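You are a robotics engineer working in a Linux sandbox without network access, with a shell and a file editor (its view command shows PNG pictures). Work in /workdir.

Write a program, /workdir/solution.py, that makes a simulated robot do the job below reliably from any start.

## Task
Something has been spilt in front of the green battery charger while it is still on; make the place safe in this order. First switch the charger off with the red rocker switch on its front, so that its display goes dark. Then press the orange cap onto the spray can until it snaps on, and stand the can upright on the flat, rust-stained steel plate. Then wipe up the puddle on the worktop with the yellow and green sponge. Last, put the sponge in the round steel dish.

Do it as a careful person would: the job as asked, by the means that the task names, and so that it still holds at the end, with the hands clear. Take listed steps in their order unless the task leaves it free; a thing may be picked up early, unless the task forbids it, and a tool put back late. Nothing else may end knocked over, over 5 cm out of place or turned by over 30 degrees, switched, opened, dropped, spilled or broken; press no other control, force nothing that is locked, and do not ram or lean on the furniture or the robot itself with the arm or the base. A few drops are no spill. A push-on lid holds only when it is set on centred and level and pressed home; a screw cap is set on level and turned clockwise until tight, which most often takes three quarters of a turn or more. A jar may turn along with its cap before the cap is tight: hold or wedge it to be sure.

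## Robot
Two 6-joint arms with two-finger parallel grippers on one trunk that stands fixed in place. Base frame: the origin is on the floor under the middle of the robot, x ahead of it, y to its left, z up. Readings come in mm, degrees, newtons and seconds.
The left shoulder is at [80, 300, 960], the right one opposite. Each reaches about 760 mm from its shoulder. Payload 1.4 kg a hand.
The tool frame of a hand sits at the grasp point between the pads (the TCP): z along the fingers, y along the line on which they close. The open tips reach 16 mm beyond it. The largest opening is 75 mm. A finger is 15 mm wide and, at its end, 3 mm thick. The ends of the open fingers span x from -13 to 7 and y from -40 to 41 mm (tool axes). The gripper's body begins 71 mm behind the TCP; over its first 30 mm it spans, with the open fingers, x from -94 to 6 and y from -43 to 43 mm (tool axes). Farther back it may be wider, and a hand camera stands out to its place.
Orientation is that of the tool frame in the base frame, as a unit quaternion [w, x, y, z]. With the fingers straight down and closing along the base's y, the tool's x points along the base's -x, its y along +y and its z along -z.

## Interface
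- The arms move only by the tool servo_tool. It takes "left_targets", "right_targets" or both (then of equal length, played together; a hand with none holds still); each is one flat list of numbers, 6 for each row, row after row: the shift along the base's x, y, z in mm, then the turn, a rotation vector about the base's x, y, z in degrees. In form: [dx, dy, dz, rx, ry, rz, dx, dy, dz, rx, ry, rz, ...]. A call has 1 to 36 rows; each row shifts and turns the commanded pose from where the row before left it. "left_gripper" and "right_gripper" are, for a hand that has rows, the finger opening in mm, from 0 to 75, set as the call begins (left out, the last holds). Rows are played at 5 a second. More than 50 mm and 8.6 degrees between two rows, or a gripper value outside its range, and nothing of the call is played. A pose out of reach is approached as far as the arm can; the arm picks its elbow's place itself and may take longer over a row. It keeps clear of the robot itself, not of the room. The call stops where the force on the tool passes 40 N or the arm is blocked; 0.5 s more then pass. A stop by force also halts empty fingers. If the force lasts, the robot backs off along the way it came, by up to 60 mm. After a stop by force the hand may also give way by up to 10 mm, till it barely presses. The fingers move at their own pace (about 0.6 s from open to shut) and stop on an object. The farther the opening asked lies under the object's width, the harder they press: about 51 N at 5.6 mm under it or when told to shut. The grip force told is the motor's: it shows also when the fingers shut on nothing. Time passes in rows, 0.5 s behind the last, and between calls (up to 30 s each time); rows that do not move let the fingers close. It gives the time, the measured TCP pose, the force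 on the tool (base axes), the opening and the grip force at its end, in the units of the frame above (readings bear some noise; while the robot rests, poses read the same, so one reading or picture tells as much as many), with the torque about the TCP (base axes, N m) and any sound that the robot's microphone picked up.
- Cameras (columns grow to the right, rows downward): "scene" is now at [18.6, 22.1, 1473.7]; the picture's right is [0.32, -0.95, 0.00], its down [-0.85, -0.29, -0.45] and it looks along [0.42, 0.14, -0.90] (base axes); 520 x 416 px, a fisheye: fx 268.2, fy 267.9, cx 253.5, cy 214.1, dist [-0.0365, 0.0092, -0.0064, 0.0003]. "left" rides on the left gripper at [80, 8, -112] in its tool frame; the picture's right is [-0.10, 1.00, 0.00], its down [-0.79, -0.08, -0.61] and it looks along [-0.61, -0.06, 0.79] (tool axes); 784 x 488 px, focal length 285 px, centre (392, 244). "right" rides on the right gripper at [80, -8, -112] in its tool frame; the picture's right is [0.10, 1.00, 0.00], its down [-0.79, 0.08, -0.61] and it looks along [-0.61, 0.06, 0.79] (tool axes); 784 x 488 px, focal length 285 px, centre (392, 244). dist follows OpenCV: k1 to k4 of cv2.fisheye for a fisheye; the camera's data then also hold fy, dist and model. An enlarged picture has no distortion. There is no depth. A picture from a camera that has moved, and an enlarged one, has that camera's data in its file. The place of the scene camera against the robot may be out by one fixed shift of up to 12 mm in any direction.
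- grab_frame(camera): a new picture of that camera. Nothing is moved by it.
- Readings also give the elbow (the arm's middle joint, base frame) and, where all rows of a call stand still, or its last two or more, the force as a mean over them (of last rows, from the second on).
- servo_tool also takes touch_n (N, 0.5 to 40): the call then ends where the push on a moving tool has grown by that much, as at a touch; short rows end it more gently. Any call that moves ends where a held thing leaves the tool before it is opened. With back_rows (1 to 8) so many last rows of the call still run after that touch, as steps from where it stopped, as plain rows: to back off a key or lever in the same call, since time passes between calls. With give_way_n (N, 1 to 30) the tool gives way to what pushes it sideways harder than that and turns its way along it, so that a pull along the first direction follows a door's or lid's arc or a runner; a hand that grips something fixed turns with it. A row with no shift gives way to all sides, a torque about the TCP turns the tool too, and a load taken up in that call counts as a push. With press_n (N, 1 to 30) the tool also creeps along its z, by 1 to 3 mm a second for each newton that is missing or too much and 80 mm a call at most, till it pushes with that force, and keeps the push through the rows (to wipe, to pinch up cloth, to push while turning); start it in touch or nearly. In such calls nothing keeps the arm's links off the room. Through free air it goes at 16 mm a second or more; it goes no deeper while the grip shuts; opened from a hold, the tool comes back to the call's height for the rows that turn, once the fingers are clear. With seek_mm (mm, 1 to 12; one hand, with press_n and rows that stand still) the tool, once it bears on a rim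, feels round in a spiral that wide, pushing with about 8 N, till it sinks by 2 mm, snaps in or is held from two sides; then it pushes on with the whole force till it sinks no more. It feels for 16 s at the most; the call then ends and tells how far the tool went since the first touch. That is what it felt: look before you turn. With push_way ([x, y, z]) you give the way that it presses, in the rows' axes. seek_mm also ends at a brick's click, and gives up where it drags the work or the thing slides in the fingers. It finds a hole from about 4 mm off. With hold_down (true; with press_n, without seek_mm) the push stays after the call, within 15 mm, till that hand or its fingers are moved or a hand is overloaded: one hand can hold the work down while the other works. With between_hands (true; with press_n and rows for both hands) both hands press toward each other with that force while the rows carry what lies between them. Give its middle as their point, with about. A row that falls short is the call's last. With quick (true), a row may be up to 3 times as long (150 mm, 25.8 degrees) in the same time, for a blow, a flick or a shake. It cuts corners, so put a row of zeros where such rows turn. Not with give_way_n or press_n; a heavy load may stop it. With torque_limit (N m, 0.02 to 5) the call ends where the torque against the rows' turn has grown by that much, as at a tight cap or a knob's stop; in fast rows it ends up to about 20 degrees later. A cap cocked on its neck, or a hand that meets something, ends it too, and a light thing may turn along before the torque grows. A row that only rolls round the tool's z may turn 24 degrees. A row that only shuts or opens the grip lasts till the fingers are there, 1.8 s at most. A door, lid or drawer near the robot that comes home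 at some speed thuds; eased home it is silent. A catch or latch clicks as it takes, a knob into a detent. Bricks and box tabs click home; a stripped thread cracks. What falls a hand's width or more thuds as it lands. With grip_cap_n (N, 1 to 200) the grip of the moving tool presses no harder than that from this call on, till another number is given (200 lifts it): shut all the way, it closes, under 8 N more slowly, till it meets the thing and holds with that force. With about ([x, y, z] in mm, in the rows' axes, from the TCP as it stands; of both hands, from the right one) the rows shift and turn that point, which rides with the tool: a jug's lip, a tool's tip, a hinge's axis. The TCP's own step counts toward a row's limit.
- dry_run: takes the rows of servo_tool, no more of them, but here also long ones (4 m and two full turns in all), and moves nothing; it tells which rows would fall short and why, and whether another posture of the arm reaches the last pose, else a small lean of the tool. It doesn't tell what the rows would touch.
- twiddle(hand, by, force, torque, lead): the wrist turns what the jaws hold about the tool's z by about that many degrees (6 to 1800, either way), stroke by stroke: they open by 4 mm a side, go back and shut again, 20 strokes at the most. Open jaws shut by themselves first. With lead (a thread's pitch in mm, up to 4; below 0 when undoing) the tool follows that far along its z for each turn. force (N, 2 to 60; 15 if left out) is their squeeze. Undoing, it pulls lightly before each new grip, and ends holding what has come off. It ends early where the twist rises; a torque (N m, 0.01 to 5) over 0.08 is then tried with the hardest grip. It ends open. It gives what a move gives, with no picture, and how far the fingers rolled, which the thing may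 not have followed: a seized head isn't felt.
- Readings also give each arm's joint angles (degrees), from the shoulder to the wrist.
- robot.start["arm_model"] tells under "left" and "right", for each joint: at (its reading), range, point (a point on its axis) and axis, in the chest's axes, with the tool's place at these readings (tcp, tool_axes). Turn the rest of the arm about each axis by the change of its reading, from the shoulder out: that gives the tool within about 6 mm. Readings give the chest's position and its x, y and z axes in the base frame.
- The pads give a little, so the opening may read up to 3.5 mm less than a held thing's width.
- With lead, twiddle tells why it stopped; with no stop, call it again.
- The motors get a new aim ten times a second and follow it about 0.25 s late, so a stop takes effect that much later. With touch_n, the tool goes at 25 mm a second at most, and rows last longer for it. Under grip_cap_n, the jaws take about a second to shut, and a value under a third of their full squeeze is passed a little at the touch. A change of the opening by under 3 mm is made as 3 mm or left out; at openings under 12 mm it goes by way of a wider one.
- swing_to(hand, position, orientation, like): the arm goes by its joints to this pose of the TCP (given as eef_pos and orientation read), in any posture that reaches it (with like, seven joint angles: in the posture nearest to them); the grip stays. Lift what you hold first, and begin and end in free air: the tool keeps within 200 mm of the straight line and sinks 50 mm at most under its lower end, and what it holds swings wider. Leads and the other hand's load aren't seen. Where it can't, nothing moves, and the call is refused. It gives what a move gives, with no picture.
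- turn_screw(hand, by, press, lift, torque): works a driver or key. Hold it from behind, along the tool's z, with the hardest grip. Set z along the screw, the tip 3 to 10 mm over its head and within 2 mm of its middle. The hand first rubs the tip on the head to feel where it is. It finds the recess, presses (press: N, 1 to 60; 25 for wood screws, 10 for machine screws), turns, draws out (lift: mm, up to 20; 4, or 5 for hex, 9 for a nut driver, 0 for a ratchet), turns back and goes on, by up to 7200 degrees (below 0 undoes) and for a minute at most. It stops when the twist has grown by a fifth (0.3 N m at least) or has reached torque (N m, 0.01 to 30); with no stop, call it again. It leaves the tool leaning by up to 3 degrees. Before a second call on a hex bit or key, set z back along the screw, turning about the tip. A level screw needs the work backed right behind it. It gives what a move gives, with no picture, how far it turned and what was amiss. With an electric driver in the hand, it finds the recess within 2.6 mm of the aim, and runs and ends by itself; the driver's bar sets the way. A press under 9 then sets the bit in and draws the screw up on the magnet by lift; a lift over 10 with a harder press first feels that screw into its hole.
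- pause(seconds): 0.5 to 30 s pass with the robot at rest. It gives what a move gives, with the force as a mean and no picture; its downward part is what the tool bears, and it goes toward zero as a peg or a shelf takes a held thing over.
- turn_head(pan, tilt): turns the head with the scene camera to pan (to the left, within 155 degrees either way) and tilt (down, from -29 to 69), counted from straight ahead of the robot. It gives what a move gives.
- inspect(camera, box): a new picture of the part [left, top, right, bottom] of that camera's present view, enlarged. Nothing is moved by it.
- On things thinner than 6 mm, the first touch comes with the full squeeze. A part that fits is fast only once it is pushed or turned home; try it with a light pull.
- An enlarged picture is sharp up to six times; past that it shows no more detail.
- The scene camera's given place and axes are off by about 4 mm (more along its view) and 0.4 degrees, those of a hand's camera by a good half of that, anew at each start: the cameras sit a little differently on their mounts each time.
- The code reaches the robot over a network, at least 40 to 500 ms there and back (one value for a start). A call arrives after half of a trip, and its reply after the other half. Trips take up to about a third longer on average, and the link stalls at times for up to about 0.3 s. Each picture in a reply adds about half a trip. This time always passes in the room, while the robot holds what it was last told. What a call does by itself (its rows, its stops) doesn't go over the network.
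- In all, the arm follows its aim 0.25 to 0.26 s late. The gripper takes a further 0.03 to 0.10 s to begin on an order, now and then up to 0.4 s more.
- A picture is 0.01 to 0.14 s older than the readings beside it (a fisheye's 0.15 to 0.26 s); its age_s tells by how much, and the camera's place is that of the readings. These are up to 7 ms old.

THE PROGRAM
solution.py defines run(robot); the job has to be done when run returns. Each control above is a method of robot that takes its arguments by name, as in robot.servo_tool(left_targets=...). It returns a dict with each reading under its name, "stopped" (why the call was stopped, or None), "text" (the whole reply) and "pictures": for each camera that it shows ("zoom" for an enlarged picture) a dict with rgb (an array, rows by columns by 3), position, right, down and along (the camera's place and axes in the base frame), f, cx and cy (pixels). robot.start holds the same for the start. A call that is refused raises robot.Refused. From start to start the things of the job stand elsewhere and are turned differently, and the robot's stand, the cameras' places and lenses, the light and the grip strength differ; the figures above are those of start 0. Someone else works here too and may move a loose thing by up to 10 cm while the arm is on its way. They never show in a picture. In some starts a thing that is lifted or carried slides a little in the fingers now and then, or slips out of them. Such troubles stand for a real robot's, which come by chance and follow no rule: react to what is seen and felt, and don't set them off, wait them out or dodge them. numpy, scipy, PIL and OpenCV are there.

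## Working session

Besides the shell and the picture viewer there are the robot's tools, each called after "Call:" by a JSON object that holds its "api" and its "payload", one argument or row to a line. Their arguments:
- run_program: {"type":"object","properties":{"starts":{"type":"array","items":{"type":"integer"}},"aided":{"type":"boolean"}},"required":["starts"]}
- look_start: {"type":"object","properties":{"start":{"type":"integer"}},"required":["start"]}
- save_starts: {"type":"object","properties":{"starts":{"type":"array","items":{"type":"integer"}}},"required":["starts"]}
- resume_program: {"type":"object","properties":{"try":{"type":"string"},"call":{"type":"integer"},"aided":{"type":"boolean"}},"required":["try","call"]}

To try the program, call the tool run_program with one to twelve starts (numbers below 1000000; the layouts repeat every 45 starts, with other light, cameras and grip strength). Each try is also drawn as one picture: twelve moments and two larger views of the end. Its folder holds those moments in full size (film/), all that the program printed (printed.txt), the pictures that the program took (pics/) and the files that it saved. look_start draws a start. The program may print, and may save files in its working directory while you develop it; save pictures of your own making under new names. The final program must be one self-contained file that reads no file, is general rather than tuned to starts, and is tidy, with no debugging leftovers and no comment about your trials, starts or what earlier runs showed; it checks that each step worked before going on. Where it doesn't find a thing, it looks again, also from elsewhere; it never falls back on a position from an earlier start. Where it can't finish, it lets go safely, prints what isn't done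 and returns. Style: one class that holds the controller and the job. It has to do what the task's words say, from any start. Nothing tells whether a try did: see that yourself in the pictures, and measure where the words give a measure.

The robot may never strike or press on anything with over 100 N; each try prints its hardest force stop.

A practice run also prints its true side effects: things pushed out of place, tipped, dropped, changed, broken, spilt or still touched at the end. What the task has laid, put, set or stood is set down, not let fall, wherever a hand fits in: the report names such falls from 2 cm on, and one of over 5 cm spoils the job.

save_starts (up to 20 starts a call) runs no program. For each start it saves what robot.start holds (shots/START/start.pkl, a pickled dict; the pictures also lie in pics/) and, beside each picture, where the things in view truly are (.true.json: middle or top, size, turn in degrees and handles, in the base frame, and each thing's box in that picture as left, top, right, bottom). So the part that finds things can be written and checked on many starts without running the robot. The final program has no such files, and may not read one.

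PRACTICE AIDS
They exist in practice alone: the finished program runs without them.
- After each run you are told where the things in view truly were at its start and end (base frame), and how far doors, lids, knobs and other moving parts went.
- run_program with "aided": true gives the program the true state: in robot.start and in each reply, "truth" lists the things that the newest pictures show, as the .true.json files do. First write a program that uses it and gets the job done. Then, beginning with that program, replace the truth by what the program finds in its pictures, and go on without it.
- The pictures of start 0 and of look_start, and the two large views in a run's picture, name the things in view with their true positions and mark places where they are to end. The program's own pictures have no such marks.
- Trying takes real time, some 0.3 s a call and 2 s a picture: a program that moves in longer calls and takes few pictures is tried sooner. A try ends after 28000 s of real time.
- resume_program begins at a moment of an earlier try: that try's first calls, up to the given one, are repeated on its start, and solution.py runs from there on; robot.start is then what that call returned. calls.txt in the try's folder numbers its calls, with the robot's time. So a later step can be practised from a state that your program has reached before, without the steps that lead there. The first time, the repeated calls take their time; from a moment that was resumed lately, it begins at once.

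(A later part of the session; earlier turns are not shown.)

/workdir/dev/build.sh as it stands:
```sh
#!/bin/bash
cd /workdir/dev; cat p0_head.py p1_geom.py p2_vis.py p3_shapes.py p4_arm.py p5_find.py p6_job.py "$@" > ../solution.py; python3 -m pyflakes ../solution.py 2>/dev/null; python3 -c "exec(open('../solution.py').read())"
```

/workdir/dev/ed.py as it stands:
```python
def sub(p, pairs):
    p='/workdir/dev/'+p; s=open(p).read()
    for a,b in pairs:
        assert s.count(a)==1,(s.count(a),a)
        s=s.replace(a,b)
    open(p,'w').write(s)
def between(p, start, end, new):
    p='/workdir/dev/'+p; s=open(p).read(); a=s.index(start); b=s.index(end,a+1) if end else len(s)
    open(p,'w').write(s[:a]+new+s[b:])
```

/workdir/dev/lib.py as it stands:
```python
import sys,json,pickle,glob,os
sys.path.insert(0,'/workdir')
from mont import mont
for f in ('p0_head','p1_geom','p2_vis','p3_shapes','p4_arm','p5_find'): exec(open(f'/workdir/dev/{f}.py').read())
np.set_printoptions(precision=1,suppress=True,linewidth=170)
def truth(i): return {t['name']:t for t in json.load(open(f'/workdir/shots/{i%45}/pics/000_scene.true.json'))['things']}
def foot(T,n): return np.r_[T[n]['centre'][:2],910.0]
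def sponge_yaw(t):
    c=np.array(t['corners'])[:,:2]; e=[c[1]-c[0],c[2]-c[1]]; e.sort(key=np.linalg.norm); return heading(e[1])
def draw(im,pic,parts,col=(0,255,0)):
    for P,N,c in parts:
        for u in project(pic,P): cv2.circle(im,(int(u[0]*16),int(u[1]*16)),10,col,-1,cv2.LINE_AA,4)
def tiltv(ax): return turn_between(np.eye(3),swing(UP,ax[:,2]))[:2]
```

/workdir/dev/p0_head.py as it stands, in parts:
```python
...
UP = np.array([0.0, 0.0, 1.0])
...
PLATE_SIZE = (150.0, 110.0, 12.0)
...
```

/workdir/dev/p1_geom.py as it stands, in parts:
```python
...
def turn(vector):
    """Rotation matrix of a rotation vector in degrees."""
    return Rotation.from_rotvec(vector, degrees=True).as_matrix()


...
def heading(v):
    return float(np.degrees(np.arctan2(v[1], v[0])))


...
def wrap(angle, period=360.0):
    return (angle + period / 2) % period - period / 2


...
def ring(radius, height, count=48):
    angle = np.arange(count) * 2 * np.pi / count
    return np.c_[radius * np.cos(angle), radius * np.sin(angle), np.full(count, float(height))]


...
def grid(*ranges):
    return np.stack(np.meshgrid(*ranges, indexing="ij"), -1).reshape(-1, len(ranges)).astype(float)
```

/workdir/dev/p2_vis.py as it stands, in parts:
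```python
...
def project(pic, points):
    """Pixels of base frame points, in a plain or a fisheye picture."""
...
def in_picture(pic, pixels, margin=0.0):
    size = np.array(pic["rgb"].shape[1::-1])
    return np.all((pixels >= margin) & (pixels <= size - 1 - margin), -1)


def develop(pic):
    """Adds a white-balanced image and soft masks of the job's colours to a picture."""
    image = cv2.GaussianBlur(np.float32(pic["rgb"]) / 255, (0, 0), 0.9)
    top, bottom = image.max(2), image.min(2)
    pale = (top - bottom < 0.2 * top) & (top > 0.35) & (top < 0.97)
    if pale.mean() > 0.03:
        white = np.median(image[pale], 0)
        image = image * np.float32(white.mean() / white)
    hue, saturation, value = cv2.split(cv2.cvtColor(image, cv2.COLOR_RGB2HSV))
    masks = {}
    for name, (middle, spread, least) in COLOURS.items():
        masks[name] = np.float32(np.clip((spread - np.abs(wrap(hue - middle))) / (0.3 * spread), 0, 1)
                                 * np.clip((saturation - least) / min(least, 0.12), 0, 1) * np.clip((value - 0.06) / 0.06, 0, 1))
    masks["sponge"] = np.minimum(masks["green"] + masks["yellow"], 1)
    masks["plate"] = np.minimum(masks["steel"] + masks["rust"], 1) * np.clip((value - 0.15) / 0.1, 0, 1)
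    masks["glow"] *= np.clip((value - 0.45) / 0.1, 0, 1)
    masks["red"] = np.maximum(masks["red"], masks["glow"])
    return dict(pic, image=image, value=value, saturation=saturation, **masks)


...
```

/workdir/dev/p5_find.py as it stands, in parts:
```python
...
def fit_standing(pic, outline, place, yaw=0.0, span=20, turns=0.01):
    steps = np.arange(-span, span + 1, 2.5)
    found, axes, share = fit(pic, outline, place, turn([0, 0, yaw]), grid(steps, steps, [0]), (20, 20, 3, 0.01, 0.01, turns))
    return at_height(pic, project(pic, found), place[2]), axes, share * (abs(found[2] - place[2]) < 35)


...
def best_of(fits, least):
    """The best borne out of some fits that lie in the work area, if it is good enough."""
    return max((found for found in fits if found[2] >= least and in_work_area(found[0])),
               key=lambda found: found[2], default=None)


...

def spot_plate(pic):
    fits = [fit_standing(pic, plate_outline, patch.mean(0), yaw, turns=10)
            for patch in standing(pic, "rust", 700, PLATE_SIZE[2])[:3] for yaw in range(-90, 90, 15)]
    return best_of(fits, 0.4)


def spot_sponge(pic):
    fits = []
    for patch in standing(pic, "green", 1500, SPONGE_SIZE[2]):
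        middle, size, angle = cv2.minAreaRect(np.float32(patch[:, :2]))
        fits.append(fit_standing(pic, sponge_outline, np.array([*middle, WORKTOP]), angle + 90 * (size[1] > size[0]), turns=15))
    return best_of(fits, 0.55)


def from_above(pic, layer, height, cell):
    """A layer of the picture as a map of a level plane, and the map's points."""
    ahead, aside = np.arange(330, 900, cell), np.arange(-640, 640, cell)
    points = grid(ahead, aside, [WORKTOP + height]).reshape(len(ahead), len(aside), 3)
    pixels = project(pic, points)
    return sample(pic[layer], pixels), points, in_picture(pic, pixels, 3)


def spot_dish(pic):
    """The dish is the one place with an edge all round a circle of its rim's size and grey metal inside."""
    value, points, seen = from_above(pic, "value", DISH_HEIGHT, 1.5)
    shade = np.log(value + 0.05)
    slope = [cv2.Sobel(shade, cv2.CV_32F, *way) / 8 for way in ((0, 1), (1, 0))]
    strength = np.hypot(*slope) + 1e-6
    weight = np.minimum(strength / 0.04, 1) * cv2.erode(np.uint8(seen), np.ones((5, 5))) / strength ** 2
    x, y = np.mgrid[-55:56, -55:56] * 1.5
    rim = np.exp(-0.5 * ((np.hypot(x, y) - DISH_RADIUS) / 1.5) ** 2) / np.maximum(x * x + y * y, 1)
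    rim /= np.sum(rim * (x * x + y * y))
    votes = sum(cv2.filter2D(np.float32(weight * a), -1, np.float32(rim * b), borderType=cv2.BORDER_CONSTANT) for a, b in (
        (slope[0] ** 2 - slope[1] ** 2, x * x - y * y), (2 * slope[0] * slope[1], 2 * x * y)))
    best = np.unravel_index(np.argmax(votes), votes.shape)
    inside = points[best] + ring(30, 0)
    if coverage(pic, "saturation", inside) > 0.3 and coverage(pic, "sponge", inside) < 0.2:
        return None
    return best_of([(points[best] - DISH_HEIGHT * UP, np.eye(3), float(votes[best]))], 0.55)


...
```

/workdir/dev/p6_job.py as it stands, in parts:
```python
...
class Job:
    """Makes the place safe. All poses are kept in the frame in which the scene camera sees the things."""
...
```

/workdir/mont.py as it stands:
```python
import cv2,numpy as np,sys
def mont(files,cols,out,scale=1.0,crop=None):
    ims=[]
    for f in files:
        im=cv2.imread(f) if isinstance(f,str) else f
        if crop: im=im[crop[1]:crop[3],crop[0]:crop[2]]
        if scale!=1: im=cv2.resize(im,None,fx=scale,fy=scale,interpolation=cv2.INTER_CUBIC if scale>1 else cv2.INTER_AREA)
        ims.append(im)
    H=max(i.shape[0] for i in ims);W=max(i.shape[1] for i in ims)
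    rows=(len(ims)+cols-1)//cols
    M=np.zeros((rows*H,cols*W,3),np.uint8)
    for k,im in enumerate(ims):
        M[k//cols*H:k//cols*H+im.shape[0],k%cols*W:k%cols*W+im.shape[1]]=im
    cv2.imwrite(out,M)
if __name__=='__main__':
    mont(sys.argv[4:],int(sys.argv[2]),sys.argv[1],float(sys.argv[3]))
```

```bash
cd /workdir; sed -n '/STEP wipe/,$p' runs/026_start7/log.txt | head -48 | cut -c1-250; echo; sed -n '/STEP wipe/,$p' runs/026_start25/log.txt | head -24 | cut -c1-250; grep SURVEY runs/026_start{4,11,32}/log.txt | cut -c1-220
```

```text
STEP wipe
SURVEY sc36 404.0 charger [689.3 195.9] -1; capped can [544.7 342.2] 0; sponge [450.9 -267.3] 92; dish [517.5 -409.] 0;
WET sc37 (1342, array([495. , -158.5]), array([550.5, -88.]))
t146 grasp_sponge/grip n5 [0. 0. 0.] > [239.5 -521. 1110.4] op75 g0
t149 grasp_sponge/travel n13 [205.4 265.1 -105.5] > [446.2 -259.9 1009.3] op75 g0 SETTLE x1 w9 miss [ 1.3 0.7 -1.1 -0.2 -0.2 -0.3] bias [0. 0. 0.]
fit38_sponge grasp_sponge/sight d [8.9 -2.2 2.5] rot [0.3 -1.2 -0.7] share 0.94 shift [-6.8 2.7 -2.3] skew [-0.3 1.2 0. ]
t152 take_sponge/grasp_sponge n6 [9.7 -21. -41.6] > [450. -274.3 967.] op75 g0 SETTLE x1 w3 miss [ 0.2 -0.7 0. -0.1 0.1 -0.3] bias [0. 0. 0.]
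fit39_sponge grasp_sponge/sight d [0.8 -2.1 -0.6] rot [-0.2 0.1 -0.3] share 0.99 shift [-7.7 4.6 -1.7] skew [-0.1 1.1 0. ]
t154 take_sponge/grasp_sponge n6 [1.5 -8.6 -35.3] > [450.6 -280.7 934.5] op75 g0 SETTLE x1 w2.5 miss [ 0.7 -0.6 -1.1 -0.2 0.4 -0.2] bias [0. 0. 0.]
t155 take_up/grip n5 [0. 0. 0.] > [450.7 -281.2 935.9] op40 g7
t157 take_sponge/grasp_sponge n3 [-0.1 0.2 29.7] > [449.1 -281.1 953.4] op40 g6 stopped in row 3 (right hand): the held thing left the tool; the commanded pose is now the measured one
TROUBLE wipe RuntimeError('the right arm was stopped (stopped in row 3 (right hand): the held thing left the tool; the commanded pose is now the measured one)')
STEP regroup
t158 regroup/grip n5 [0. 0. 0.] > [238.5 519. 1112.] op75 g0
t160 park/travel n3 [-14.3 -2.3 42.8] > [434.6 -283.2 989.3] op40 g6 SETTLE x1 w9 miss [ 1.6 -0.1 3.4 -0. -0.8 0.2] bias [0. 0. 0.]
t163 park/travel n12 [-194.9 -236.8 113.7] > [238.3 -520.5 1108.1] op40 g6 SETTLE x1 w9 miss [ 1.7 0.5 1.9 -0.1 -0.1 0.2] bias [0. 0. 0.]
STEP wipe
SURVEY sc42 404.0 charger [689.4 195.9] -1; capped can [544.8 342.3] 0; dish [517.5 -407.5] 0;
t173 scrub/travel n25 [304. 330.1 -150.8] > [550.3 -196.5 962.9] op40 g6 SETTLE x1 w9 miss [-0.6 -0.9 -2.  0.1 0.3 0.3] bias [0. 0. 0.]
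t180 wipe/scrub n36 [-15.8 -11.5 -48.3] > [544.7 -188.7 934.8] op40 g8
t188 wipe/scrub n36 [9.3 57.9 -0.3] > [564.8 -161.4 934.3] op40 g8
t195 wipe/scrub n33 [32.6 -39.3 59.2] > [576. -184.3 945.1] op40 g6 stopped in row 32 (right hand): the held thing left the tool; the commanded pose is now the measured one
TROUBLE wipe RuntimeError('the right arm was stopped (stopped in row 32 (right hand): the held thing left the tool; the commanded pose is now the measured one)')
STEP regroup
t197 regroup/grip n5 [0. 0. 0.] > [248.6 518.6 1116.1] op75 g0
t199 park/travel n4 [-28.3 -27.4 83.4] > [547.4 -211.3 1019.4] op40 g6 SETTLE x1 w9 miss [ 0.9 0.6 3.7 0.3 -0.6 0.1] bias [0. 0. 0.]
t201 park/travel n8 [-147.3 -123.5 28.5] > [404.8 -332.7 1059.2] op40 g6 SETTLE x1 w9 miss [-0.7 -1.1 -0.6 0.5 -0.  0.3] bias [0. 0. 0.]
t204 park/travel n10 [-160.4 -185.1 52.9] > [239.5 -521.2 1109.2] op40 g6 SETTLE x1 w9 miss [ 0.5 1.2 0.8 -0.1 -0.5 0.2] bias [0. 0. 0.]
STEP wipe
SURVEY sc45 404.0 charger [689.3 195.8] -1; capped can [544.7 342.2] 0; dish [517.5 -409.] 0;
t213 scrub/travel n25 [312.3 325.6 -148.8] > [549. -197.3 963.2] op40 g6 SETTLE x1 w9 miss [ 0.7 -0.1 -2.3 -0.  0.5 0. ] bias [0. 0. 0.]
t221 wipe/scrub n36 [-16.3 -11.5 -48.6] > [545.1 -190.7 935.4] op40 g7
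t229 wipe/scrub n36 [9.3 57.9 -0.3] > [565.4 -160.8 934.4] op40 g7
t236 wipe/scrub n33 [32.6 -39.3 59.2] > [575. -186.4 952.4] op40 g7 stopped in row 33 (right hand): the held thing left the tool; the commanded pose is now the measured one
TROUBLE wipe RuntimeError('the right arm was stopped (stopped in row 33 (right hand): the held thing left the tool; the commanded pose is now the measured one)')
STEP regroup
t238 regroup/grip n5 [0. 0. 0.] > [248.7 518.6 1116.1] op75 g0
t239 park/travel n3 [-1.6 -17.8 45.9] > [572.7 -203.2 988.6] op40 g6 SETTLE x1 w9 miss [ 0.6 1.3 4.3 0.4 -0.5 0. ] bias [0. 0. 0.]
t243 park/travel n17 [-333.5 -315.9 112.] > [240.6 -520.1 1108.5] op40 g6 SETTLE x1 w9 miss [-0.6 0.1 1.5 -0.3 -0.4 -0.2] bias [0. 0. 0.]
STEP wipe
SURVEY sc48 404.0 charger [689.2 195.8] -1; capped can [544.6 342.1] 0; dish [517.5 -407.5] 0;
t253 scrub/travel n25 [312.4 325.4 -149.2] > [548.7 -197.4 962.8] op40 g6 SETTLE x1 w9 miss [ 1. -0. -1.9 0.1 0.3 -0.1] bias [0. 0. 0.]
t261 wipe/scrub n36 [-16.3 -11.5 -48.6] > [544.9 -190.2 935.2] op40 g7
t268 wipe/scrub n36 [9.3 57.9 -0.3] > [563.8 -161.2 934.6] op40 g7
t276 wipe/scrub n33 [32.6 -39.3 59.2] > [576.4 -185.3 944.9] op40 g6 stopped in row 32 (right hand): the held thing left the tool; the commanded pose is now the measured one
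TROUBLE wipe RuntimeError('the right arm was stopped (stopped in row 32 (right hand): the held thing left the tool; the commanded pose is now the measured one)')
STEP regroup
t277 regroup/grip n5 [0. 0. 0.] > [248.7 518.6 1116.2] op75 g0

STEP wipe
SURVEY sc36 416.0 charger [705. 248.4] -1; capped can [544.2 389.6] 0; sponge [466.8 -271.4] 37; dish [618. -277.] 0;
WET sc37 (1399, array([508.5, -110.5]), array([565.5, -38.5]))
t149 grasp_sponge/grip n5 [0. 0. 0.] > [237.7 -524.3 1106.5] op75 g0
t152 grasp_sponge/travel n14 [206.1 235.7 -109.4] > [439.8 -290.2 998.9] op75 g0 SETTLE x1 w9 miss [ 4.9 2.4 2.7 0.9 -0.5 0.1] bias [0. 0. 0.]
fit38_sponge grasp_sponge/sight d [-8.5 -3.3 12.4] rot [2.4 -2.4 0.3] share 0.98 shift [ 11.7  6.6 -11.1] skew [-2.4 2.4 0. ]
t154 take_sponge/grasp_sponge n5 [-0.1 5.7 -32.] > [454.8 -276.9 959.7] op75 g0
t156 take_sponge/grasp_sponge n5 [5.1 0.6 4.] > [461.2 -275.6 963.8] op75 g0 SETTLE x2 w3 miss [-0.7 -0.5 0.4 0.1 -0.2 0.2] bias [5.1 0.8 4.1]
fit39_sponge grasp_sponge/sight d [-1.5 -0.7 0.1] rot [-0.3 0.4 -0.3] share 0.85 shift [ 12.8  7. -11.3] skew [-2.1 2. -0. ]
t158 take_sponge/grasp_sponge n6 [5.1 3.4 -32.5] > [466.9 -271. 931.2] op75 g0 SETTLE x1 w2.5 miss [-0.1 -0.3 0.9 0.2 -0.  0. ] bias [5.1 0.8 4.1]
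t159 take_up/grip n5 [0. 0. 0.] > [468.5 -270.9 932.6] op40 g8 stopped in row 2 (right hand): the held thing left the tool; the commanded pose is now the measured one
t160 take_sponge/grasp_sponge n3 [0.5 -0.1 24.5] > [467.1 -271.6 950.6] op40 g8
t162 scrub/travel n4 [-8.6 24.5 32.5] > [459.6 -247. 983.2] op40 g7 SETTLE x1 w9 miss [ 0.8 -0.  2.2 0.1 -0.4 -0. ] bias [0. 0. 0.]
t164 scrub/travel n6 [54.5 73.7 -0.4] > [512.6 -175. 989.7] op40 g8 SETTLE x1 w9 miss [-0.9 0.9 -1.8 0.2 -0. -0.1] bias [0. 0. 0.]
t165 scrub/travel n4 [44.4 23.3 -30.5] > [556.4 -151.7 960.9] op40 g7 SETTLE x1 w9 miss [-0.1 0.5 -3.3 0.1 -0.  0. ] bias [0. 0. 0.]
t173 wipe/scrub n36 [-18.3 -12.1 -56.4] > [549.8 -146. 929.9] op40 g9
t181 wipe/scrub n36 [7.7 59.9 -0.8] > [570.6 -111.9 929.1] op40 g8
t188 wipe/scrub n33 [38.7 -36. 66.7] > [585.9 -137.2 958.8] op40 g8
t190 scrub/travel n4 [-6.7 -21.6 39.] > [579.6 -158.7 997.5] op40 g8 SETTLE x1 w9 miss [ 1.1 0.3 4.2 0.2 -0.8 -0.3] bias [0. 0. 0.]
t191 scrub/travel n4 [-2. -42.1 0.8] > [581.5 -200.3 1003.2] op40 g7 SETTLE x1 w9 miss [ 0.3 0.1 5.8 0.3 -1.  0.1] bias [0. 0. 0.]
t192 scrub/travel n2 [4.2 -15.4 -13.8] > [582. -216.3 987.6] op40 g7 SETTLE x1 w9 miss [ 1.3 0.4 5. -0. -0.9 0.2] bias [0. 0. 0.]
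WET sc40 None
STEP stow_sponge
t194 stow_sponge/travel n3 [11.5 1.6 27.] > [593.2 -215.8 1021.8] op40 g7 SETTLE x1 w9 miss [ 0.8 -0.5 1.1 0.3 -0.3 -0.2] bias [0. 0. 0.]
runs/026_start4/log.txt:SURVEY sc03 460.0 cap [550.6 140.1] 0; sponge [516.6 -223.7] 97; charger [750.8 238.2] -2; can [525.7 252.9] 0; plate [578.4 365.8] -0; dish [678. -307.] 0;
runs/026_start4/log.txt:SURVEY sc10 460.0 cap [550.6 140.] 0; sponge [516.6 -223.7] 97; charger [750.8 238.2] -2; can [525.8 252.8] -0; plate [576.6 367.5] -1; dish [678. -307.] 0;
runs/026_start4/log.txt:SURVEY sc23 460.0 sponge [516.6 -223.7] 97; charger [750.8 238.3] -2; capped can [522.3 252.4] 0; dish [678. -307.] 0;
runs/026_start4/log.txt:SURVEY sc32 460.0 sponge [515.5 -220.7] 97; charger [748.4 237.5] -1; capped can [526.2 252.3] -0; dish [681. -307.] 0;
runs/026_start4/log.txt:SURVEY sc41 460.0 sponge [519.6 -224.7] 97; charger [748.7 237.3] -1; capped can [526. 252.3] -0; dish [681. -307.] 0;
runs/026_start4/log.txt:SURVEY sc50 460.0 sponge [516.5 -223.7] 97; charger [748.5 237.3] -1; capped can [525.8 252.1] -0; dish [681. -307.] 0;
runs/026_start4/log.txt:SURVEY sc59 460.0 sponge [519.3 -224.8] 97; charger [748.9 237.3] -1; capped can [526. 252.3] -0; dish [681. -307.] 0;
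runs/026_start4/log.txt:SURVEY sc62 460.0 sponge [516.4 -223.6] 97; charger [750.7 238.3] -2; capped can [522.3 252.5] 0; plate [576.7 367.4] -1; dish [678. -307.] 0;
runs/026_start4/log.txt:SURVEY sc69 460.0 sponge [516.4 -223.6] 97; charger [751. 238.3] -2; capped can [587.8 377.] -0; dish [678. -305.5] 0;
runs/026_start4/log.txt:SURVEY sc72 460.0 sponge [516.4 -223.6] 97; charger [751. 238.3] -2; capped can [587.7 376.9] -0; dish [678. -305.5] 0;
runs/026_start4/log.txt:SURVEY sc78 460.0 sponge [531. -224.3] 76; charger [751.1 238.3] -2; capped can [587.7 376.9] -0; dish [678. -305.5] 0;
runs/026_start4/log.txt:SURVEY sc83 460.0 charger [750.9 238.3] -2; capped can [587.5 376.7] -0; dish [676.5 -305.5] 0;
runs/026_start4/log.txt:SURVEY sc86 460.0 charger [751. 238.3] -2; capped can [587.7 376.8] -0; dish [676.5 -305.5] 0;
runs/026_start4/log.txt:SURVEY sc89 460.0 charger [751.1 238.4] -2; capped can [587.7 376.9] -0; dish [676.5 -305.5] 0;
runs/026_start4/log.txt:SURVEY sc92 460.0 charger [751.2 238.4] -2; capped can [587.5 376.6] -0; dish [676.5 -305.5] 0;
runs/026_start4/log.txt:SURVEY sc95 460.0 charger [751.1 238.4] -2; capped can [587.6 376.7] -0; dish [678. -305.5] 0;
runs/026_start11/log.txt:SURVEY sc03 458.0 charger [753.1 194.3] -1; can [502.8 208.] -0; cap [549. 91.8] 0; plate [574.6 322.1] -0; sponge [603.4 -263.8] 75; dish [609. -430.] 0;
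runs/026_start11/log.txt:SURVEY sc10 458.0 can [502.9 208.] -0; cap [549. 91.9] 0; charger [753.2 194.4] -1; plate [574.6 322.1] -0; sponge [603.4 -263.8] 75; dish [609. -430.] 0;
runs/026_start11/log.txt:SURVEY sc23 458.0 charger [752. 193.6] -1; capped can [503.7 207.2] -0; sponge [603.4 -263.8] 75; dish [609. -430.] 0;
runs/026_start11/log.txt:SURVEY sc26 458.0 charger [752. 193.5] -1; capped can [503.6 207.2] -0; plate [654.6 286.9] 19; sponge [603.4 -263.8] 75; dish [609. -430.] 0;
runs/026_start11/log.txt:SURVEY sc33 458.0 capped can [646.1 291.7] -0; plate [574.7 322.1] -0; sponge [603.5 -263.8] 75; dish [609. -430.] 0;
runs/026_start11/log.txt:SURVEY sc36 458.0 capped can [646.1 291.6] -0; plate [574.7 322.1] -0; sponge [603.4 -263.8] 75; dish [609. -430.] 0;
runs/026_start11/log.txt:SURVEY sc42 458.0 capped can [646.1 291.6] -0; plate [574.7 322.] -0; sponge [605.7 -265.1] 35; dish [609. -430.] 0;
runs/026_start11/log.txt:SURVEY sc48 458.0 capped can [646.1 291.6] -0; plate [574.7 322.1] -0; sponge [623.6 -435.] 168; dish [609. -428.5] 0;
runs/026_start32/log.txt:SURVEY sc03 466.0 can [513.7 212.6] 0; cap [552.6 133.3] 0; sponge [614. -200.8] 6; charger [744.2 230.1] 1; plate [564.6 330.5] -2; dish [625.5 -398.5] 0;
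runs/026_start32/log.txt:SURVEY sc10 466.0 can [513.7 212.6] 0; cap [552.6 133.3] 0; sponge [613.7 -200.5] 6; charger [744.1 230.] 1; plate [569.1 328.8] 1; dish [625.5 -398.5] 0;
runs/026_start32/log.txt:SURVEY sc25 466.0 sponge [613.7 -200.5] 6; charger [744.2 230.2] 0; capped can [509.8 212.1] 0; dish [625.5 -398.5] 0;
runs/026_start32/log.txt:SURVEY sc34 466.0 sponge [619.3 -197.8] 6; charger [743.2 228.2] -1; capped can [509.9 212.2] 0; dish [618. -388.] 0;
runs/026_start32/log.txt:SURVEY sc43 466.0 sponge [614.3 -205.] 6; charger [743.5 228.4] -1; capped can [515.2 217.6] -0; dish [618. -388.] 0;
runs/026_start32/log.txt:SURVEY sc52 466.0 sponge [619.4 -197.8] 6; charger [743.6 228.3] -1; capped can [509.8 212.1] -0; dish [618. -388.] 0;
runs/026_start32/log.txt:SURVEY sc61 466.0 sponge [619.8 -197.6] 6; charger [743.8 228.3] -1; capped can [509.8 212.1] 0; dish [627. -404.5] 0;
runs/026_start32/log.txt:SURVEY sc70 466.0 sponge [619.4 -197.7] 6; charger [743.5 228.2] -1; capped can [509.8 212.1] 0; dish [618. -388.] 0;
```

View /workdir/runs/026_start7/film.png

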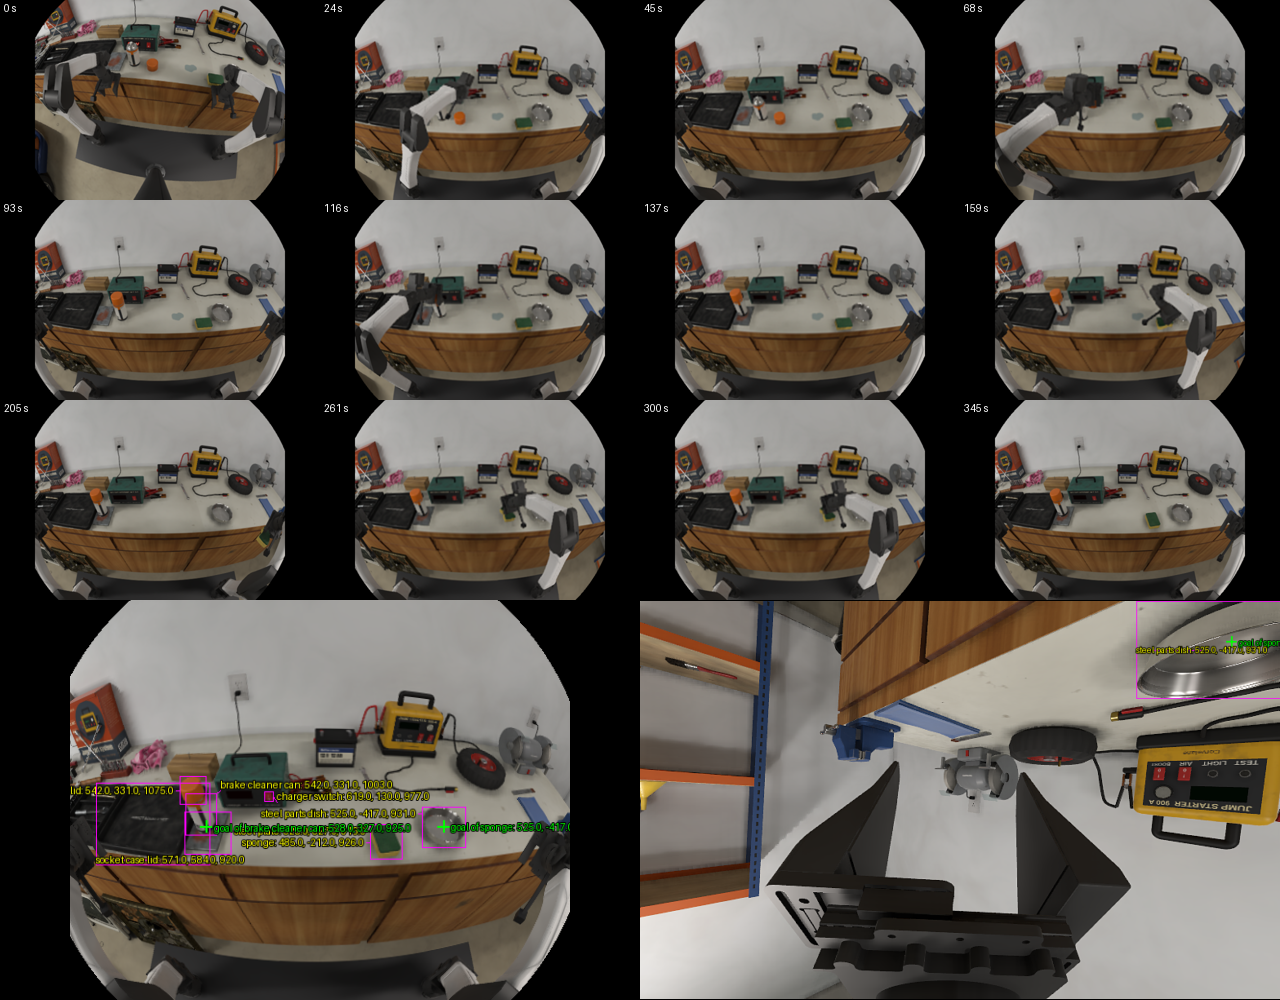

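```bash
cd /workdir; cat > dev/an16.py <<'EOF'
exec(open('dev/lib.py').read())
ims=[]
for f,pl in (('026_start4/sc22',(577,367)),('026_start4/sc19',(577,367)),('026_start11/sc25',(574,322)),('026_start32/sc24',(565,330)),('026_start32/sc21',(565,330)),('026_start32/sc02',(565,330))):
    pic=develop(pickle.load(open(f'runs/{f}.pkl','rb'))); c=project(pic,[*pl,922]).astype(int)
    if not in_picture(pic,c): print(f,'out'); continue
    sl=slice(max(c[1]-150,0),c[1]+110),slice(max(c[0]-130,0),c[0]+130)
    print(f,pic['rgb'].shape,pic['f'],spot_plate(pic))
    m=np.dstack([pic['steel'],pic['rust']*0.6,pic['rust']])
    ims+=[pic['rgb'][sl][...,::-1],np.uint8(m[sl]*255)]
mont(ims,4,'v/m1.png',1.5)
EOF
python3 dev/an16.py; grep -n "gripper" runs/026_start7/calls.txt | cut -c1-200 | tail -22 | head -12
```

```text
026_start4/sc22 (520, 520, 3) 673.0 NoneTraceback (most recent call last):
  File "/workdir/dev/an16.py", line 4, in <module>
    pic=develop(pickle.load(open(f'runs/{f}.pkl','rb'))); c=project(pic,[*pl,922]).astype(int)
                            ~~~~^^^^^^^^^^^^^^^^^^^^^^
FileNotFoundError: [Errno 2] No such file or directory: 'runs/026_start4/sc19.pkl'
```

View /workdir/v/m1.png

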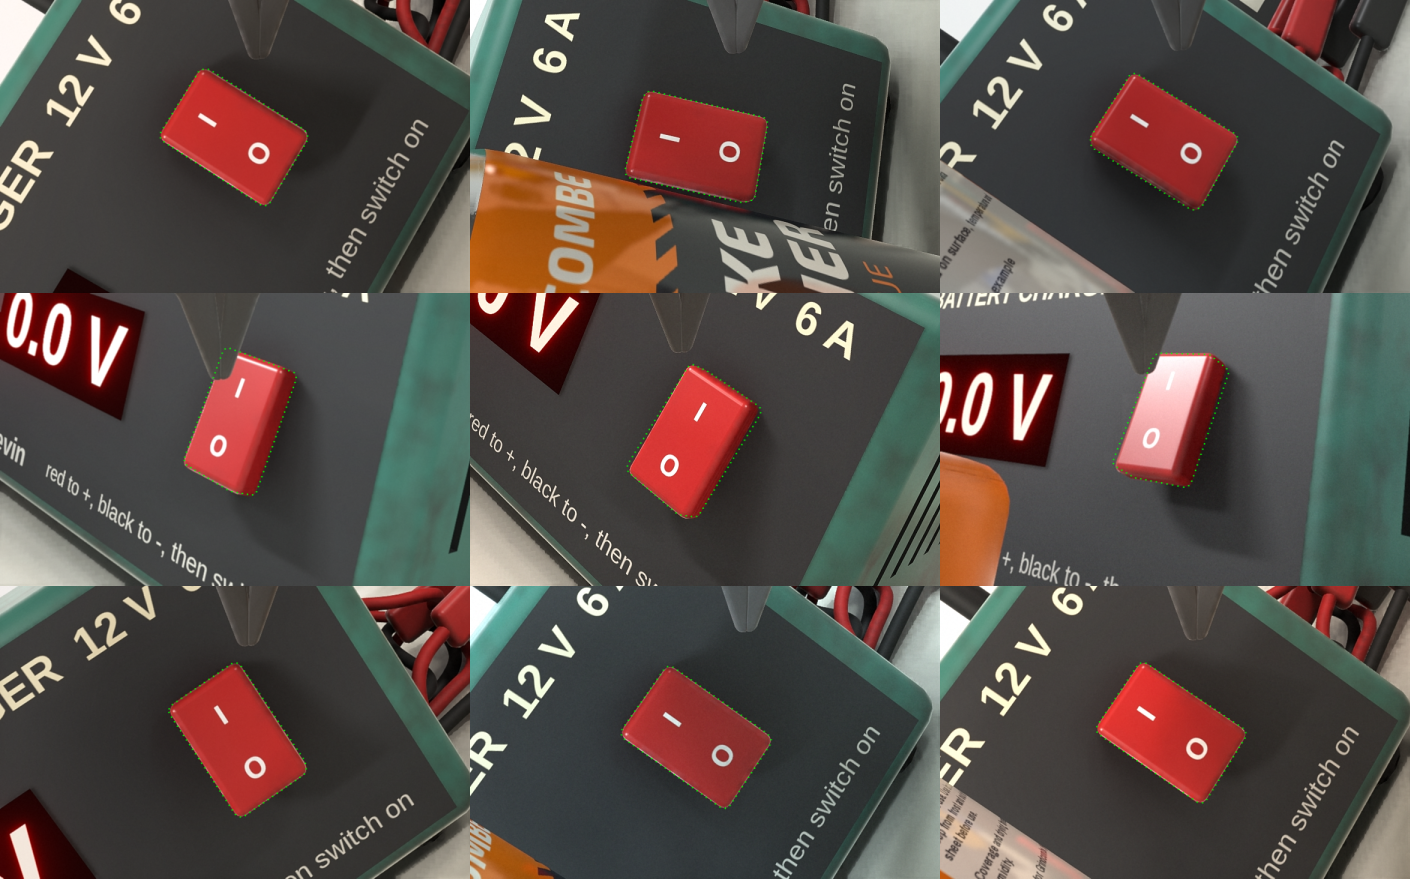

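```bash
cd /workdir; sed -i "s#026_start4/sc19#026_start4/sc28#; s#026_start32/sc21#026_start32/sc30#" dev/an16.py; python3 dev/an16.py; tail -5 runs/026_start7/calls.txt | cut -c1-200; grep -n " 15[3-7]\.[0-9]" runs/026_start7/calls.txt | cut -c1-160
```

```text
026_start4/sc22 (520, 520, 3) 673.0 None
026_start4/sc28 (520, 520, 3) 793.4 None
026_start11/sc25 (520, 520, 3) 676.5 (array([654.6, 286.9, 910. ]), array([[ 0.9, -0.3,  0. ],
       [ 0.3,  0.9,  0. ],
       [-0. ,  0. ,  1. ]]), np.float64(0.4074074074074074))
026_start32/sc24 (520, 520, 3) 676.5 None
026_start32/sc30 (520, 520, 3) 794.6 None
026_start32/sc02 (520, 520, 3) 676.5 (array([564.6, 330.5, 910. ]), array([[ 1.,  0.,  0.],
       [-0.,  1., -0.],
       [-0.,  0.,  1.]]), np.float64(0.592797783933518))
168 331.7 s servo_tool
169 337.5 s servo_tool
170 339.3 s servo_tool
171 340.9 s servo_tool
172 344.9 s servo_tool
107:107 153.5 s servo_tool
108:108 155.4 s servo_tool
109:109 156.9 s servo_tool
```

View /workdir/v/m1.png

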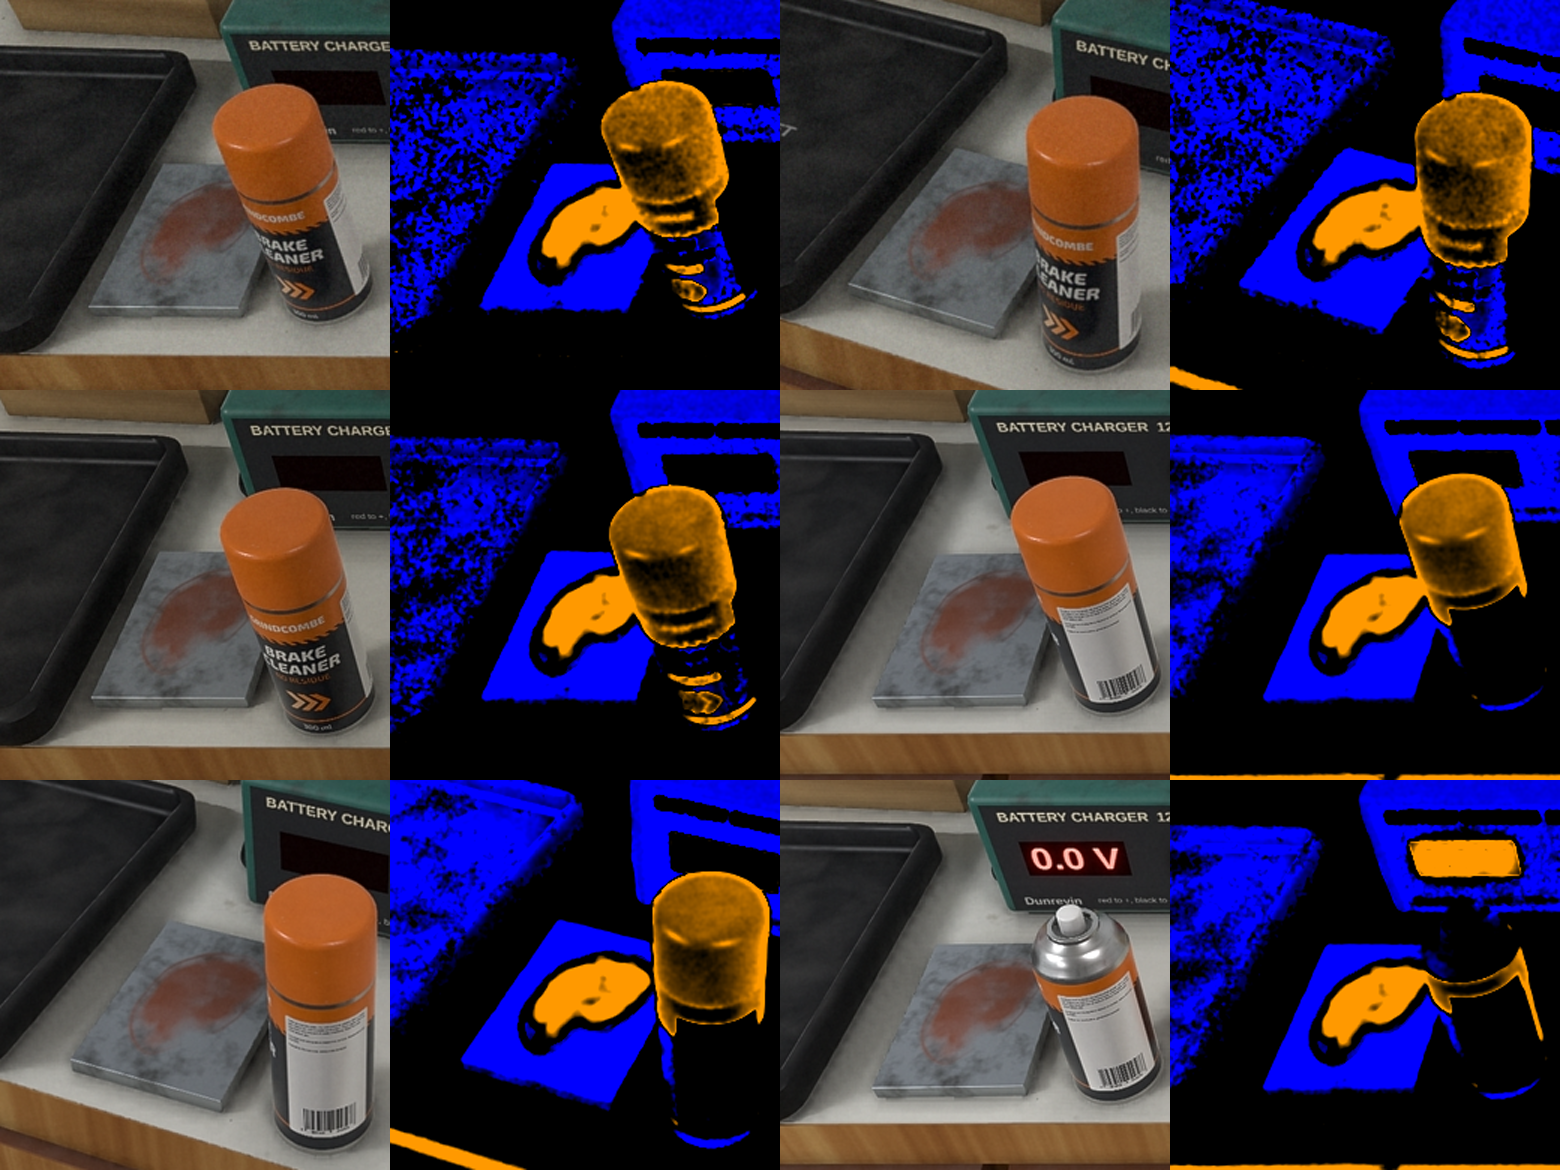

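```bash
cd /workdir; cat > /tmp/ed6.py <<'EOF'
exec(open('/workdir/dev/ed.py').read())
sub('p2_vis.py',[('''    masks["plate"] = np.minimum(masks["steel"] + masks["rust"], 1) * np.clip((value - 0.15) / 0.1, 0, 1)
''','''    masks["rust"] *= np.clip((0.62 - saturation) / 0.08, 0, 1)
    masks["plate"] = np.minimum(masks["steel"] * (saturation < 0.3) + masks["rust"], 1) * np.clip((value - 0.15) / 0.1, 0, 1)
''')])
between('p5_find.py','def spot_plate(','def spot_sponge(','')
sub('p5_find.py',[('''def spot_dish(pic):
''','''def spot_plate(pic):
    """The plate is the rectangle of its size that is best filled with steel and rust, with none round it."""
    metal, points, _ = from_above(pic, "plate", PLATE_SIZE[2], 3.0)
    rust = cv2.morphologyEx(from_above(pic, "rust", PLATE_SIZE[2], 3.0)[0], cv2.MORPH_OPEN, np.ones((3, 3)))
    stained = np.minimum(cv2.blur(rust, (33, 33)) / 0.04, 1)
    cells, guesses = 3 * grid(np.arange(-37, 38), np.arange(-37, 38), [0]), []
    for yaw in range(-90, 90, 6):
        beyond = np.max(np.abs(cells @ turn([0, 0, yaw]))[:, :2] - np.array(PLATE_SIZE[:2]) / 2, 1).reshape(75, 75)
        border, margin = (beyond < 0) & (beyond > -25), (beyond > 3) & (beyond < 18)
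        votes = stained * cv2.filter2D(metal, -1, np.float32(border / border.sum() - margin / margin.sum()))
        best = np.unravel_index(np.argmax(votes), votes.shape)
        guesses.append((float(votes[best]), yaw, points[best] - PLATE_SIZE[2] * UP))
    vote, yaw, place = max(guesses, key=lambda guess: guess[0])
    place, axes, share = fit_standing(pic, plate_outline, place, yaw, span=5, turns=5)
    return best_of([(place, axes, (vote + share) / 2)], 0.35)


def spot_dish(pic):
''')])
EOF
python3 /tmp/ed6.py
cat > dev/an17.py <<'EOF'
exec(open('dev/lib.py').read())
import re
for d in sorted(sum([glob.glob(f'runs/{a}_start*') for a in sys.argv[1:]],[])):
    i=int(d.split('start')[1]); T=truth(i); pl=foot(T,'steel plate'); out=[]; last=None
    for f in sorted(glob.glob(d+'/sc*.pkl')):
        pic=pickle.load(open(f,'rb'))
        if pic['f']>1000: continue
        key=np.round(pic['along'],2).tolist()
        pic=develop(pic); r=spot_plate(pic); vis=in_picture(pic,project(pic,pl+ring(60,0))).mean()
        if r is None: s='MISS' if vis>0.9 else None
        else:
            e=r[0]-pl; s=f'{e[0]:.0f},{e[1]:.0f},{wrap(heading(r[1][:,0])-T["steel plate"]["yaw"],180):.0f}:{r[2]:.2f}'+('' if vis>0.9 else 'p')
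        if s and s not in out[-3:]: out.append(s)
    print(d[5:],' '.join(out[:14]))
EOF
time python3 dev/an17.py 026 020 022
```

```text
020_start1 -5,9,-0:0.66 -1,12,-0:0.89 -1,12,0:0.67 -2,8,0:0.66 -1,12,0:0.66
020_start2 6,-1,0:0.75 6,-1,0:0.76 6,-1,0:0.52 5,3,3:0.54 5,3,3:0.57
020_start3 13,6,-0:0.92 13,6,-0:0.93 13,6,-0:0.70 10,8,1:0.67 13,6,-0:0.69
022_start10 -6,4,0:0.78 -6,4,0:0.72 -7,-0,0:0.77 -6,-0,0:0.77 -11,2,0:0.67 -6,4,0:0.64 -6,4,0:0.65
022_start11 5,7,-0:0.73 5,7,-0:0.72
022_start4 7,2,-1:0.75 7,2,-0:0.74 5,1,-0:0.60 7,2,-1:0.74
022_start5 2,11,1:0.76 2,11,1:0.77
022_start6 7,-3,-0:0.91 8,-5,-0:0.86 3,-6,-0:0.77 1,1,0:0.46p -30,6,-2:0.53 8,-5,-0:0.87 3,-0,0:0.46p -29,5,-2:0.55 3,-6,-0:0.75 8,-5,-0:0.86 1,1,0:0.44p -29,5,-2:0.54 3,-6,-0:0.75 8,-5,-0:0.87
022_start7 -5,7,-1:0.91 -5,7,-1:0.83 -9,4,-1:0.66 -9,5,-1:0.68 -6,7,-0:0.70 -6,7,-0:0.69
022_start8 -1,-3,-0:0.75 -1,-3,-0:0.76 -1,-3,-0:0.77 -1,-3,-0:0.74 -1,-3,-0:0.54 3,-2,0:0.61 0,-1,0:0.60 1,-1,-0:0.59
022_start9 4,2,0:0.84 6,3,0:0.93 4,2,1:0.61 4,2,1:0.62 4,2,1:0.60
026_start10 -6,4,0:0.78 -6,4,0:0.72 -7,-0,0:0.77 -11,2,1:0.68 -6,4,0:0.68
026_start11 5,7,-0:0.73 5,7,-0:0.74 5,7,-0:0.70 5,7,-0:0.76 5,7,-0:0.75 5,7,-0:0.77
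026_start25 8,11,0:0.91 7,11,0:0.91 4,8,0:0.76 8,11,0:0.92 4,15,0:0.58 4,15,0:0.57 7,11,1:0.67
026_start32 2,-10,-0:0.67 2,-10,-0:0.68 2,-10,-0:0.64 7,-5,-0:0.72 -39,4,89:0.59 2,-10,-0:0.63 7,-5,-1:0.72 -39,5,89:0.59 7,-5,-0:0.73 2,-10,-1:0.64 -39,4,89:0.59 -39,4,89:0.58
026_start4 7,2,-1:0.74 5,1,-0:0.61 7,2,-1:0.70 7,2,-1:0.71 5,4,-0:0.63 -30,14,-2:0.61 -30,14,-2:0.60 6,2,-1:0.70 5,4,-0:0.64 -29,14,-2:0.60 7,2,-1:0.70 7,6,-0:0.73 -29,13,-2:0.60 7,2,-1:0.71
026_start5 2,11,1:0.78 2,11,1:0.77 2,12,1:0.68 2,12,1:0.67
026_start6 7,-3,0:0.90 8,-5,-0:0.87 7,-3,-0:0.91 7,-3,-0:0.86 7,-3,-0:0.85 7,-3,0:0.72 7,-3,0:0.71
026_start7 -9,4,-1:0.70 -6,7,-1:0.91 -9,4,-1:0.72 -6,7,-0:0.68 -6,7,-0:0.69 -5,7,-0:0.69
real	1m47.227s
user	1m44.844s
sys	0m2.635s
```

```bash
cd /workdir; cat > dev/e10.py <<'EOF'

def run(robot):
    np.set_printoptions(precision=1, suppress=True, linewidth=200)
    j = Job(robot); h = 'right'
    for o in (40, 32, 25, 18):
        for rows, kw in ((np.zeros((5, 6)), {'right_gripper': o}), (np.tile([0, 0, 10, 0, 0, 0], (3, 1)), {}), (np.tile([0, 0, -10, 0, 0, 0], (4, 1)), {}), (np.tile([0, 0, 10, 0, 0, 0], (1, 1)), {})):
            r = robot.servo_tool(right_targets=np.ravel(rows).tolist(), **kw)
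            print(o, rows.sum(0)[2], r['right_eef_pos'], r['right_opening'], r['right_grip_force'], r['stopped'])
            if rows.sum(0)[2] == 30: cv2.imwrite(f'g{o}.jpg', robot.inspect(camera='right', box=[230, 30, 560, 330])['pictures']['zoom']['rgb'][::-1, ::-1, ::-1])
EOF
dev/build.sh e10.py
```

```text
(no output)
```

Call:
{"api": "resume_program", "payload": {
  "try": "026_start7",
  "call": 107
}}

```text
start 7: the program ran to its end; ended at 175 s after 20 calls; force stops 0; side effects: sponge is still touched; sponge was laid on the spill, not wiped over it; picture: runs/027_start7/film.png
truly, at the start (base frame, mm): charger switch middle [619.0, 130.0, 979.0], turned to 12.0 degrees (shut -12.0, open 12.0); brake cleaner can middle [524.0, 200.0, 991.0], turned 101.0 degrees; steel plate middle [528.0, 327.0, 916.0], turned 179.0 degrees; sponge middle [458.0, -275.0, 926.0]; steel parts dish middle [525.0, -417.0, 931.0], turned -176.0 degrees; lid middle [500.0, 90.0, 933.0], turned -90.0 degrees; socket case lid middle [571.0, 584.0, 920.0], turned to -0.0 degrees (shut 180.0, open 0.0); sixth drawer middle [610.0, 530.0, 757.0], slid to 0.0 (shut 0.0, open 420.0); eighth drawer middle [610.0, -555.0, 757.0], slid to 0.0 (shut 0.0, open 420.0); battery charger middle [700.0, 190.0, 997.0], turned -90.0 degrees; black charger lead middle [730.0, 186.0, 915.0]; red charger lead middle [717.0, 137.0, 921.0]; seventh drawer middle [610.0, -1.0, 757.0], slid to 0.0 (shut 0.0, open 420.0)
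truly, at the end (base frame, mm): charger switch middle [619.0, 130.0, 977.0], turned to -12.0 degrees (shut -12.0, open 12.0); brake cleaner can middle [542.0, 331.0, 1003.0], turned 121.0 degrees; steel plate middle [528.0, 327.0, 916.0], turned 179.0 degrees; sponge middle [459.0, -283.0, 929.0]; steel parts dish middle [525.0, -417.0, 931.0], turned -176.0 degrees; 13 mm wrench middle [766.0, -210.0, 914.0], turned 10.0 degrees; air hose middle [791.0, -375.0, 916.0]; lid middle [542.0, 331.0, 1075.0], turned -72.0 degrees; eighth drawer middle [610.0, -555.0, 757.0], slid to 0.0 (shut 0.0, open 420.0); air chuck middle [725.0, -542.0, 919.0], turned -180.0 degrees; black charger clamp middle [705.0, -17.0, 919.0], turned 180.0 degrees; seventh drawer middle [610.0, -1.0, 757.0], slid to 0.0 (shut 0.0, open 420.0); socket case lid middle [571.0, 584.0, 920.0], turned to -0.0 degrees (shut 180.0, open 0.0); red charger clamp middle [737.0, 4.0, 937.0], turned -162.0 degrees
truly, parts that move: charger switch turns from -12 (shut) to 12 (open) degrees: 12 at the start, -12 to 12 on the way, -12 at the end; socket case lid turns from 180 (shut) to 0 (open) degrees: -0 at the start, -0 to -0 on the way, -0 at the end; sixth drawer slides from 0 (shut) to 420 (open) mm: 0 at the start, 0 to 0 on the way, 0 at the end; eighth drawer slides from 0 (shut) to 420 (open) mm: 0 at the start, 0 to 0 on the way, 0 at the end; seventh drawer slides from 0 (shut) to 420 (open) mm: 0 at the start, 0 to 0 on the way, 0 at the end
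40 0.0 [458.4, -285.9, 937.8] 40.2 6.5 None
40 30 [456.6, -286.1, 956.1] 40.0 6.2 stopped in row 3 (right hand): the held thing left the tool; the commanded pose is now the measured one
40 -40 [458.9, -287.4, 932.6] 40.5 8.1 None
40 10 [458.1, -287.8, 934.3] 40.2 7.5 None
32 0.0 [458.4, -287.5, 939.5] 32.4 9.3 stopped in row 3 (right hand): the held thing left the tool; the commanded pose is now the measured one
32 30 [456.3, -288.3, 962.0] 32.1 8.5 None
32 -40 [459.3, -289.2, 937.0] 32.4 9.3 None
32 10 [458.5, -289.6, 939.4] 32.4 9.3 None
25 0.0 [458.8, -288.7, 942.5] 26.7 11.7 stopped in row 2 (right hand): the held thing left the tool; the commanded pose is now the measured one
25 30 [456.9, -288.5, 966.6] 26.2 12.0 None
25 -40 [460.2, -289.6, 939.2] 26.2 12.1 None
25 10 [459.2, -290.0, 942.2] 26.2 12.1 None
18 0.0 [459.3, -290.1, 943.6] 20.0 19.9 None
18 30 [456.8, -290.7, 967.2] 20.0 18.8 None
18 -40 [460.7, -290.8, 942.0] 20.0 19.3 None
18 10 [459.6, -291.8, 943.6] 20.0 19.8 None
```

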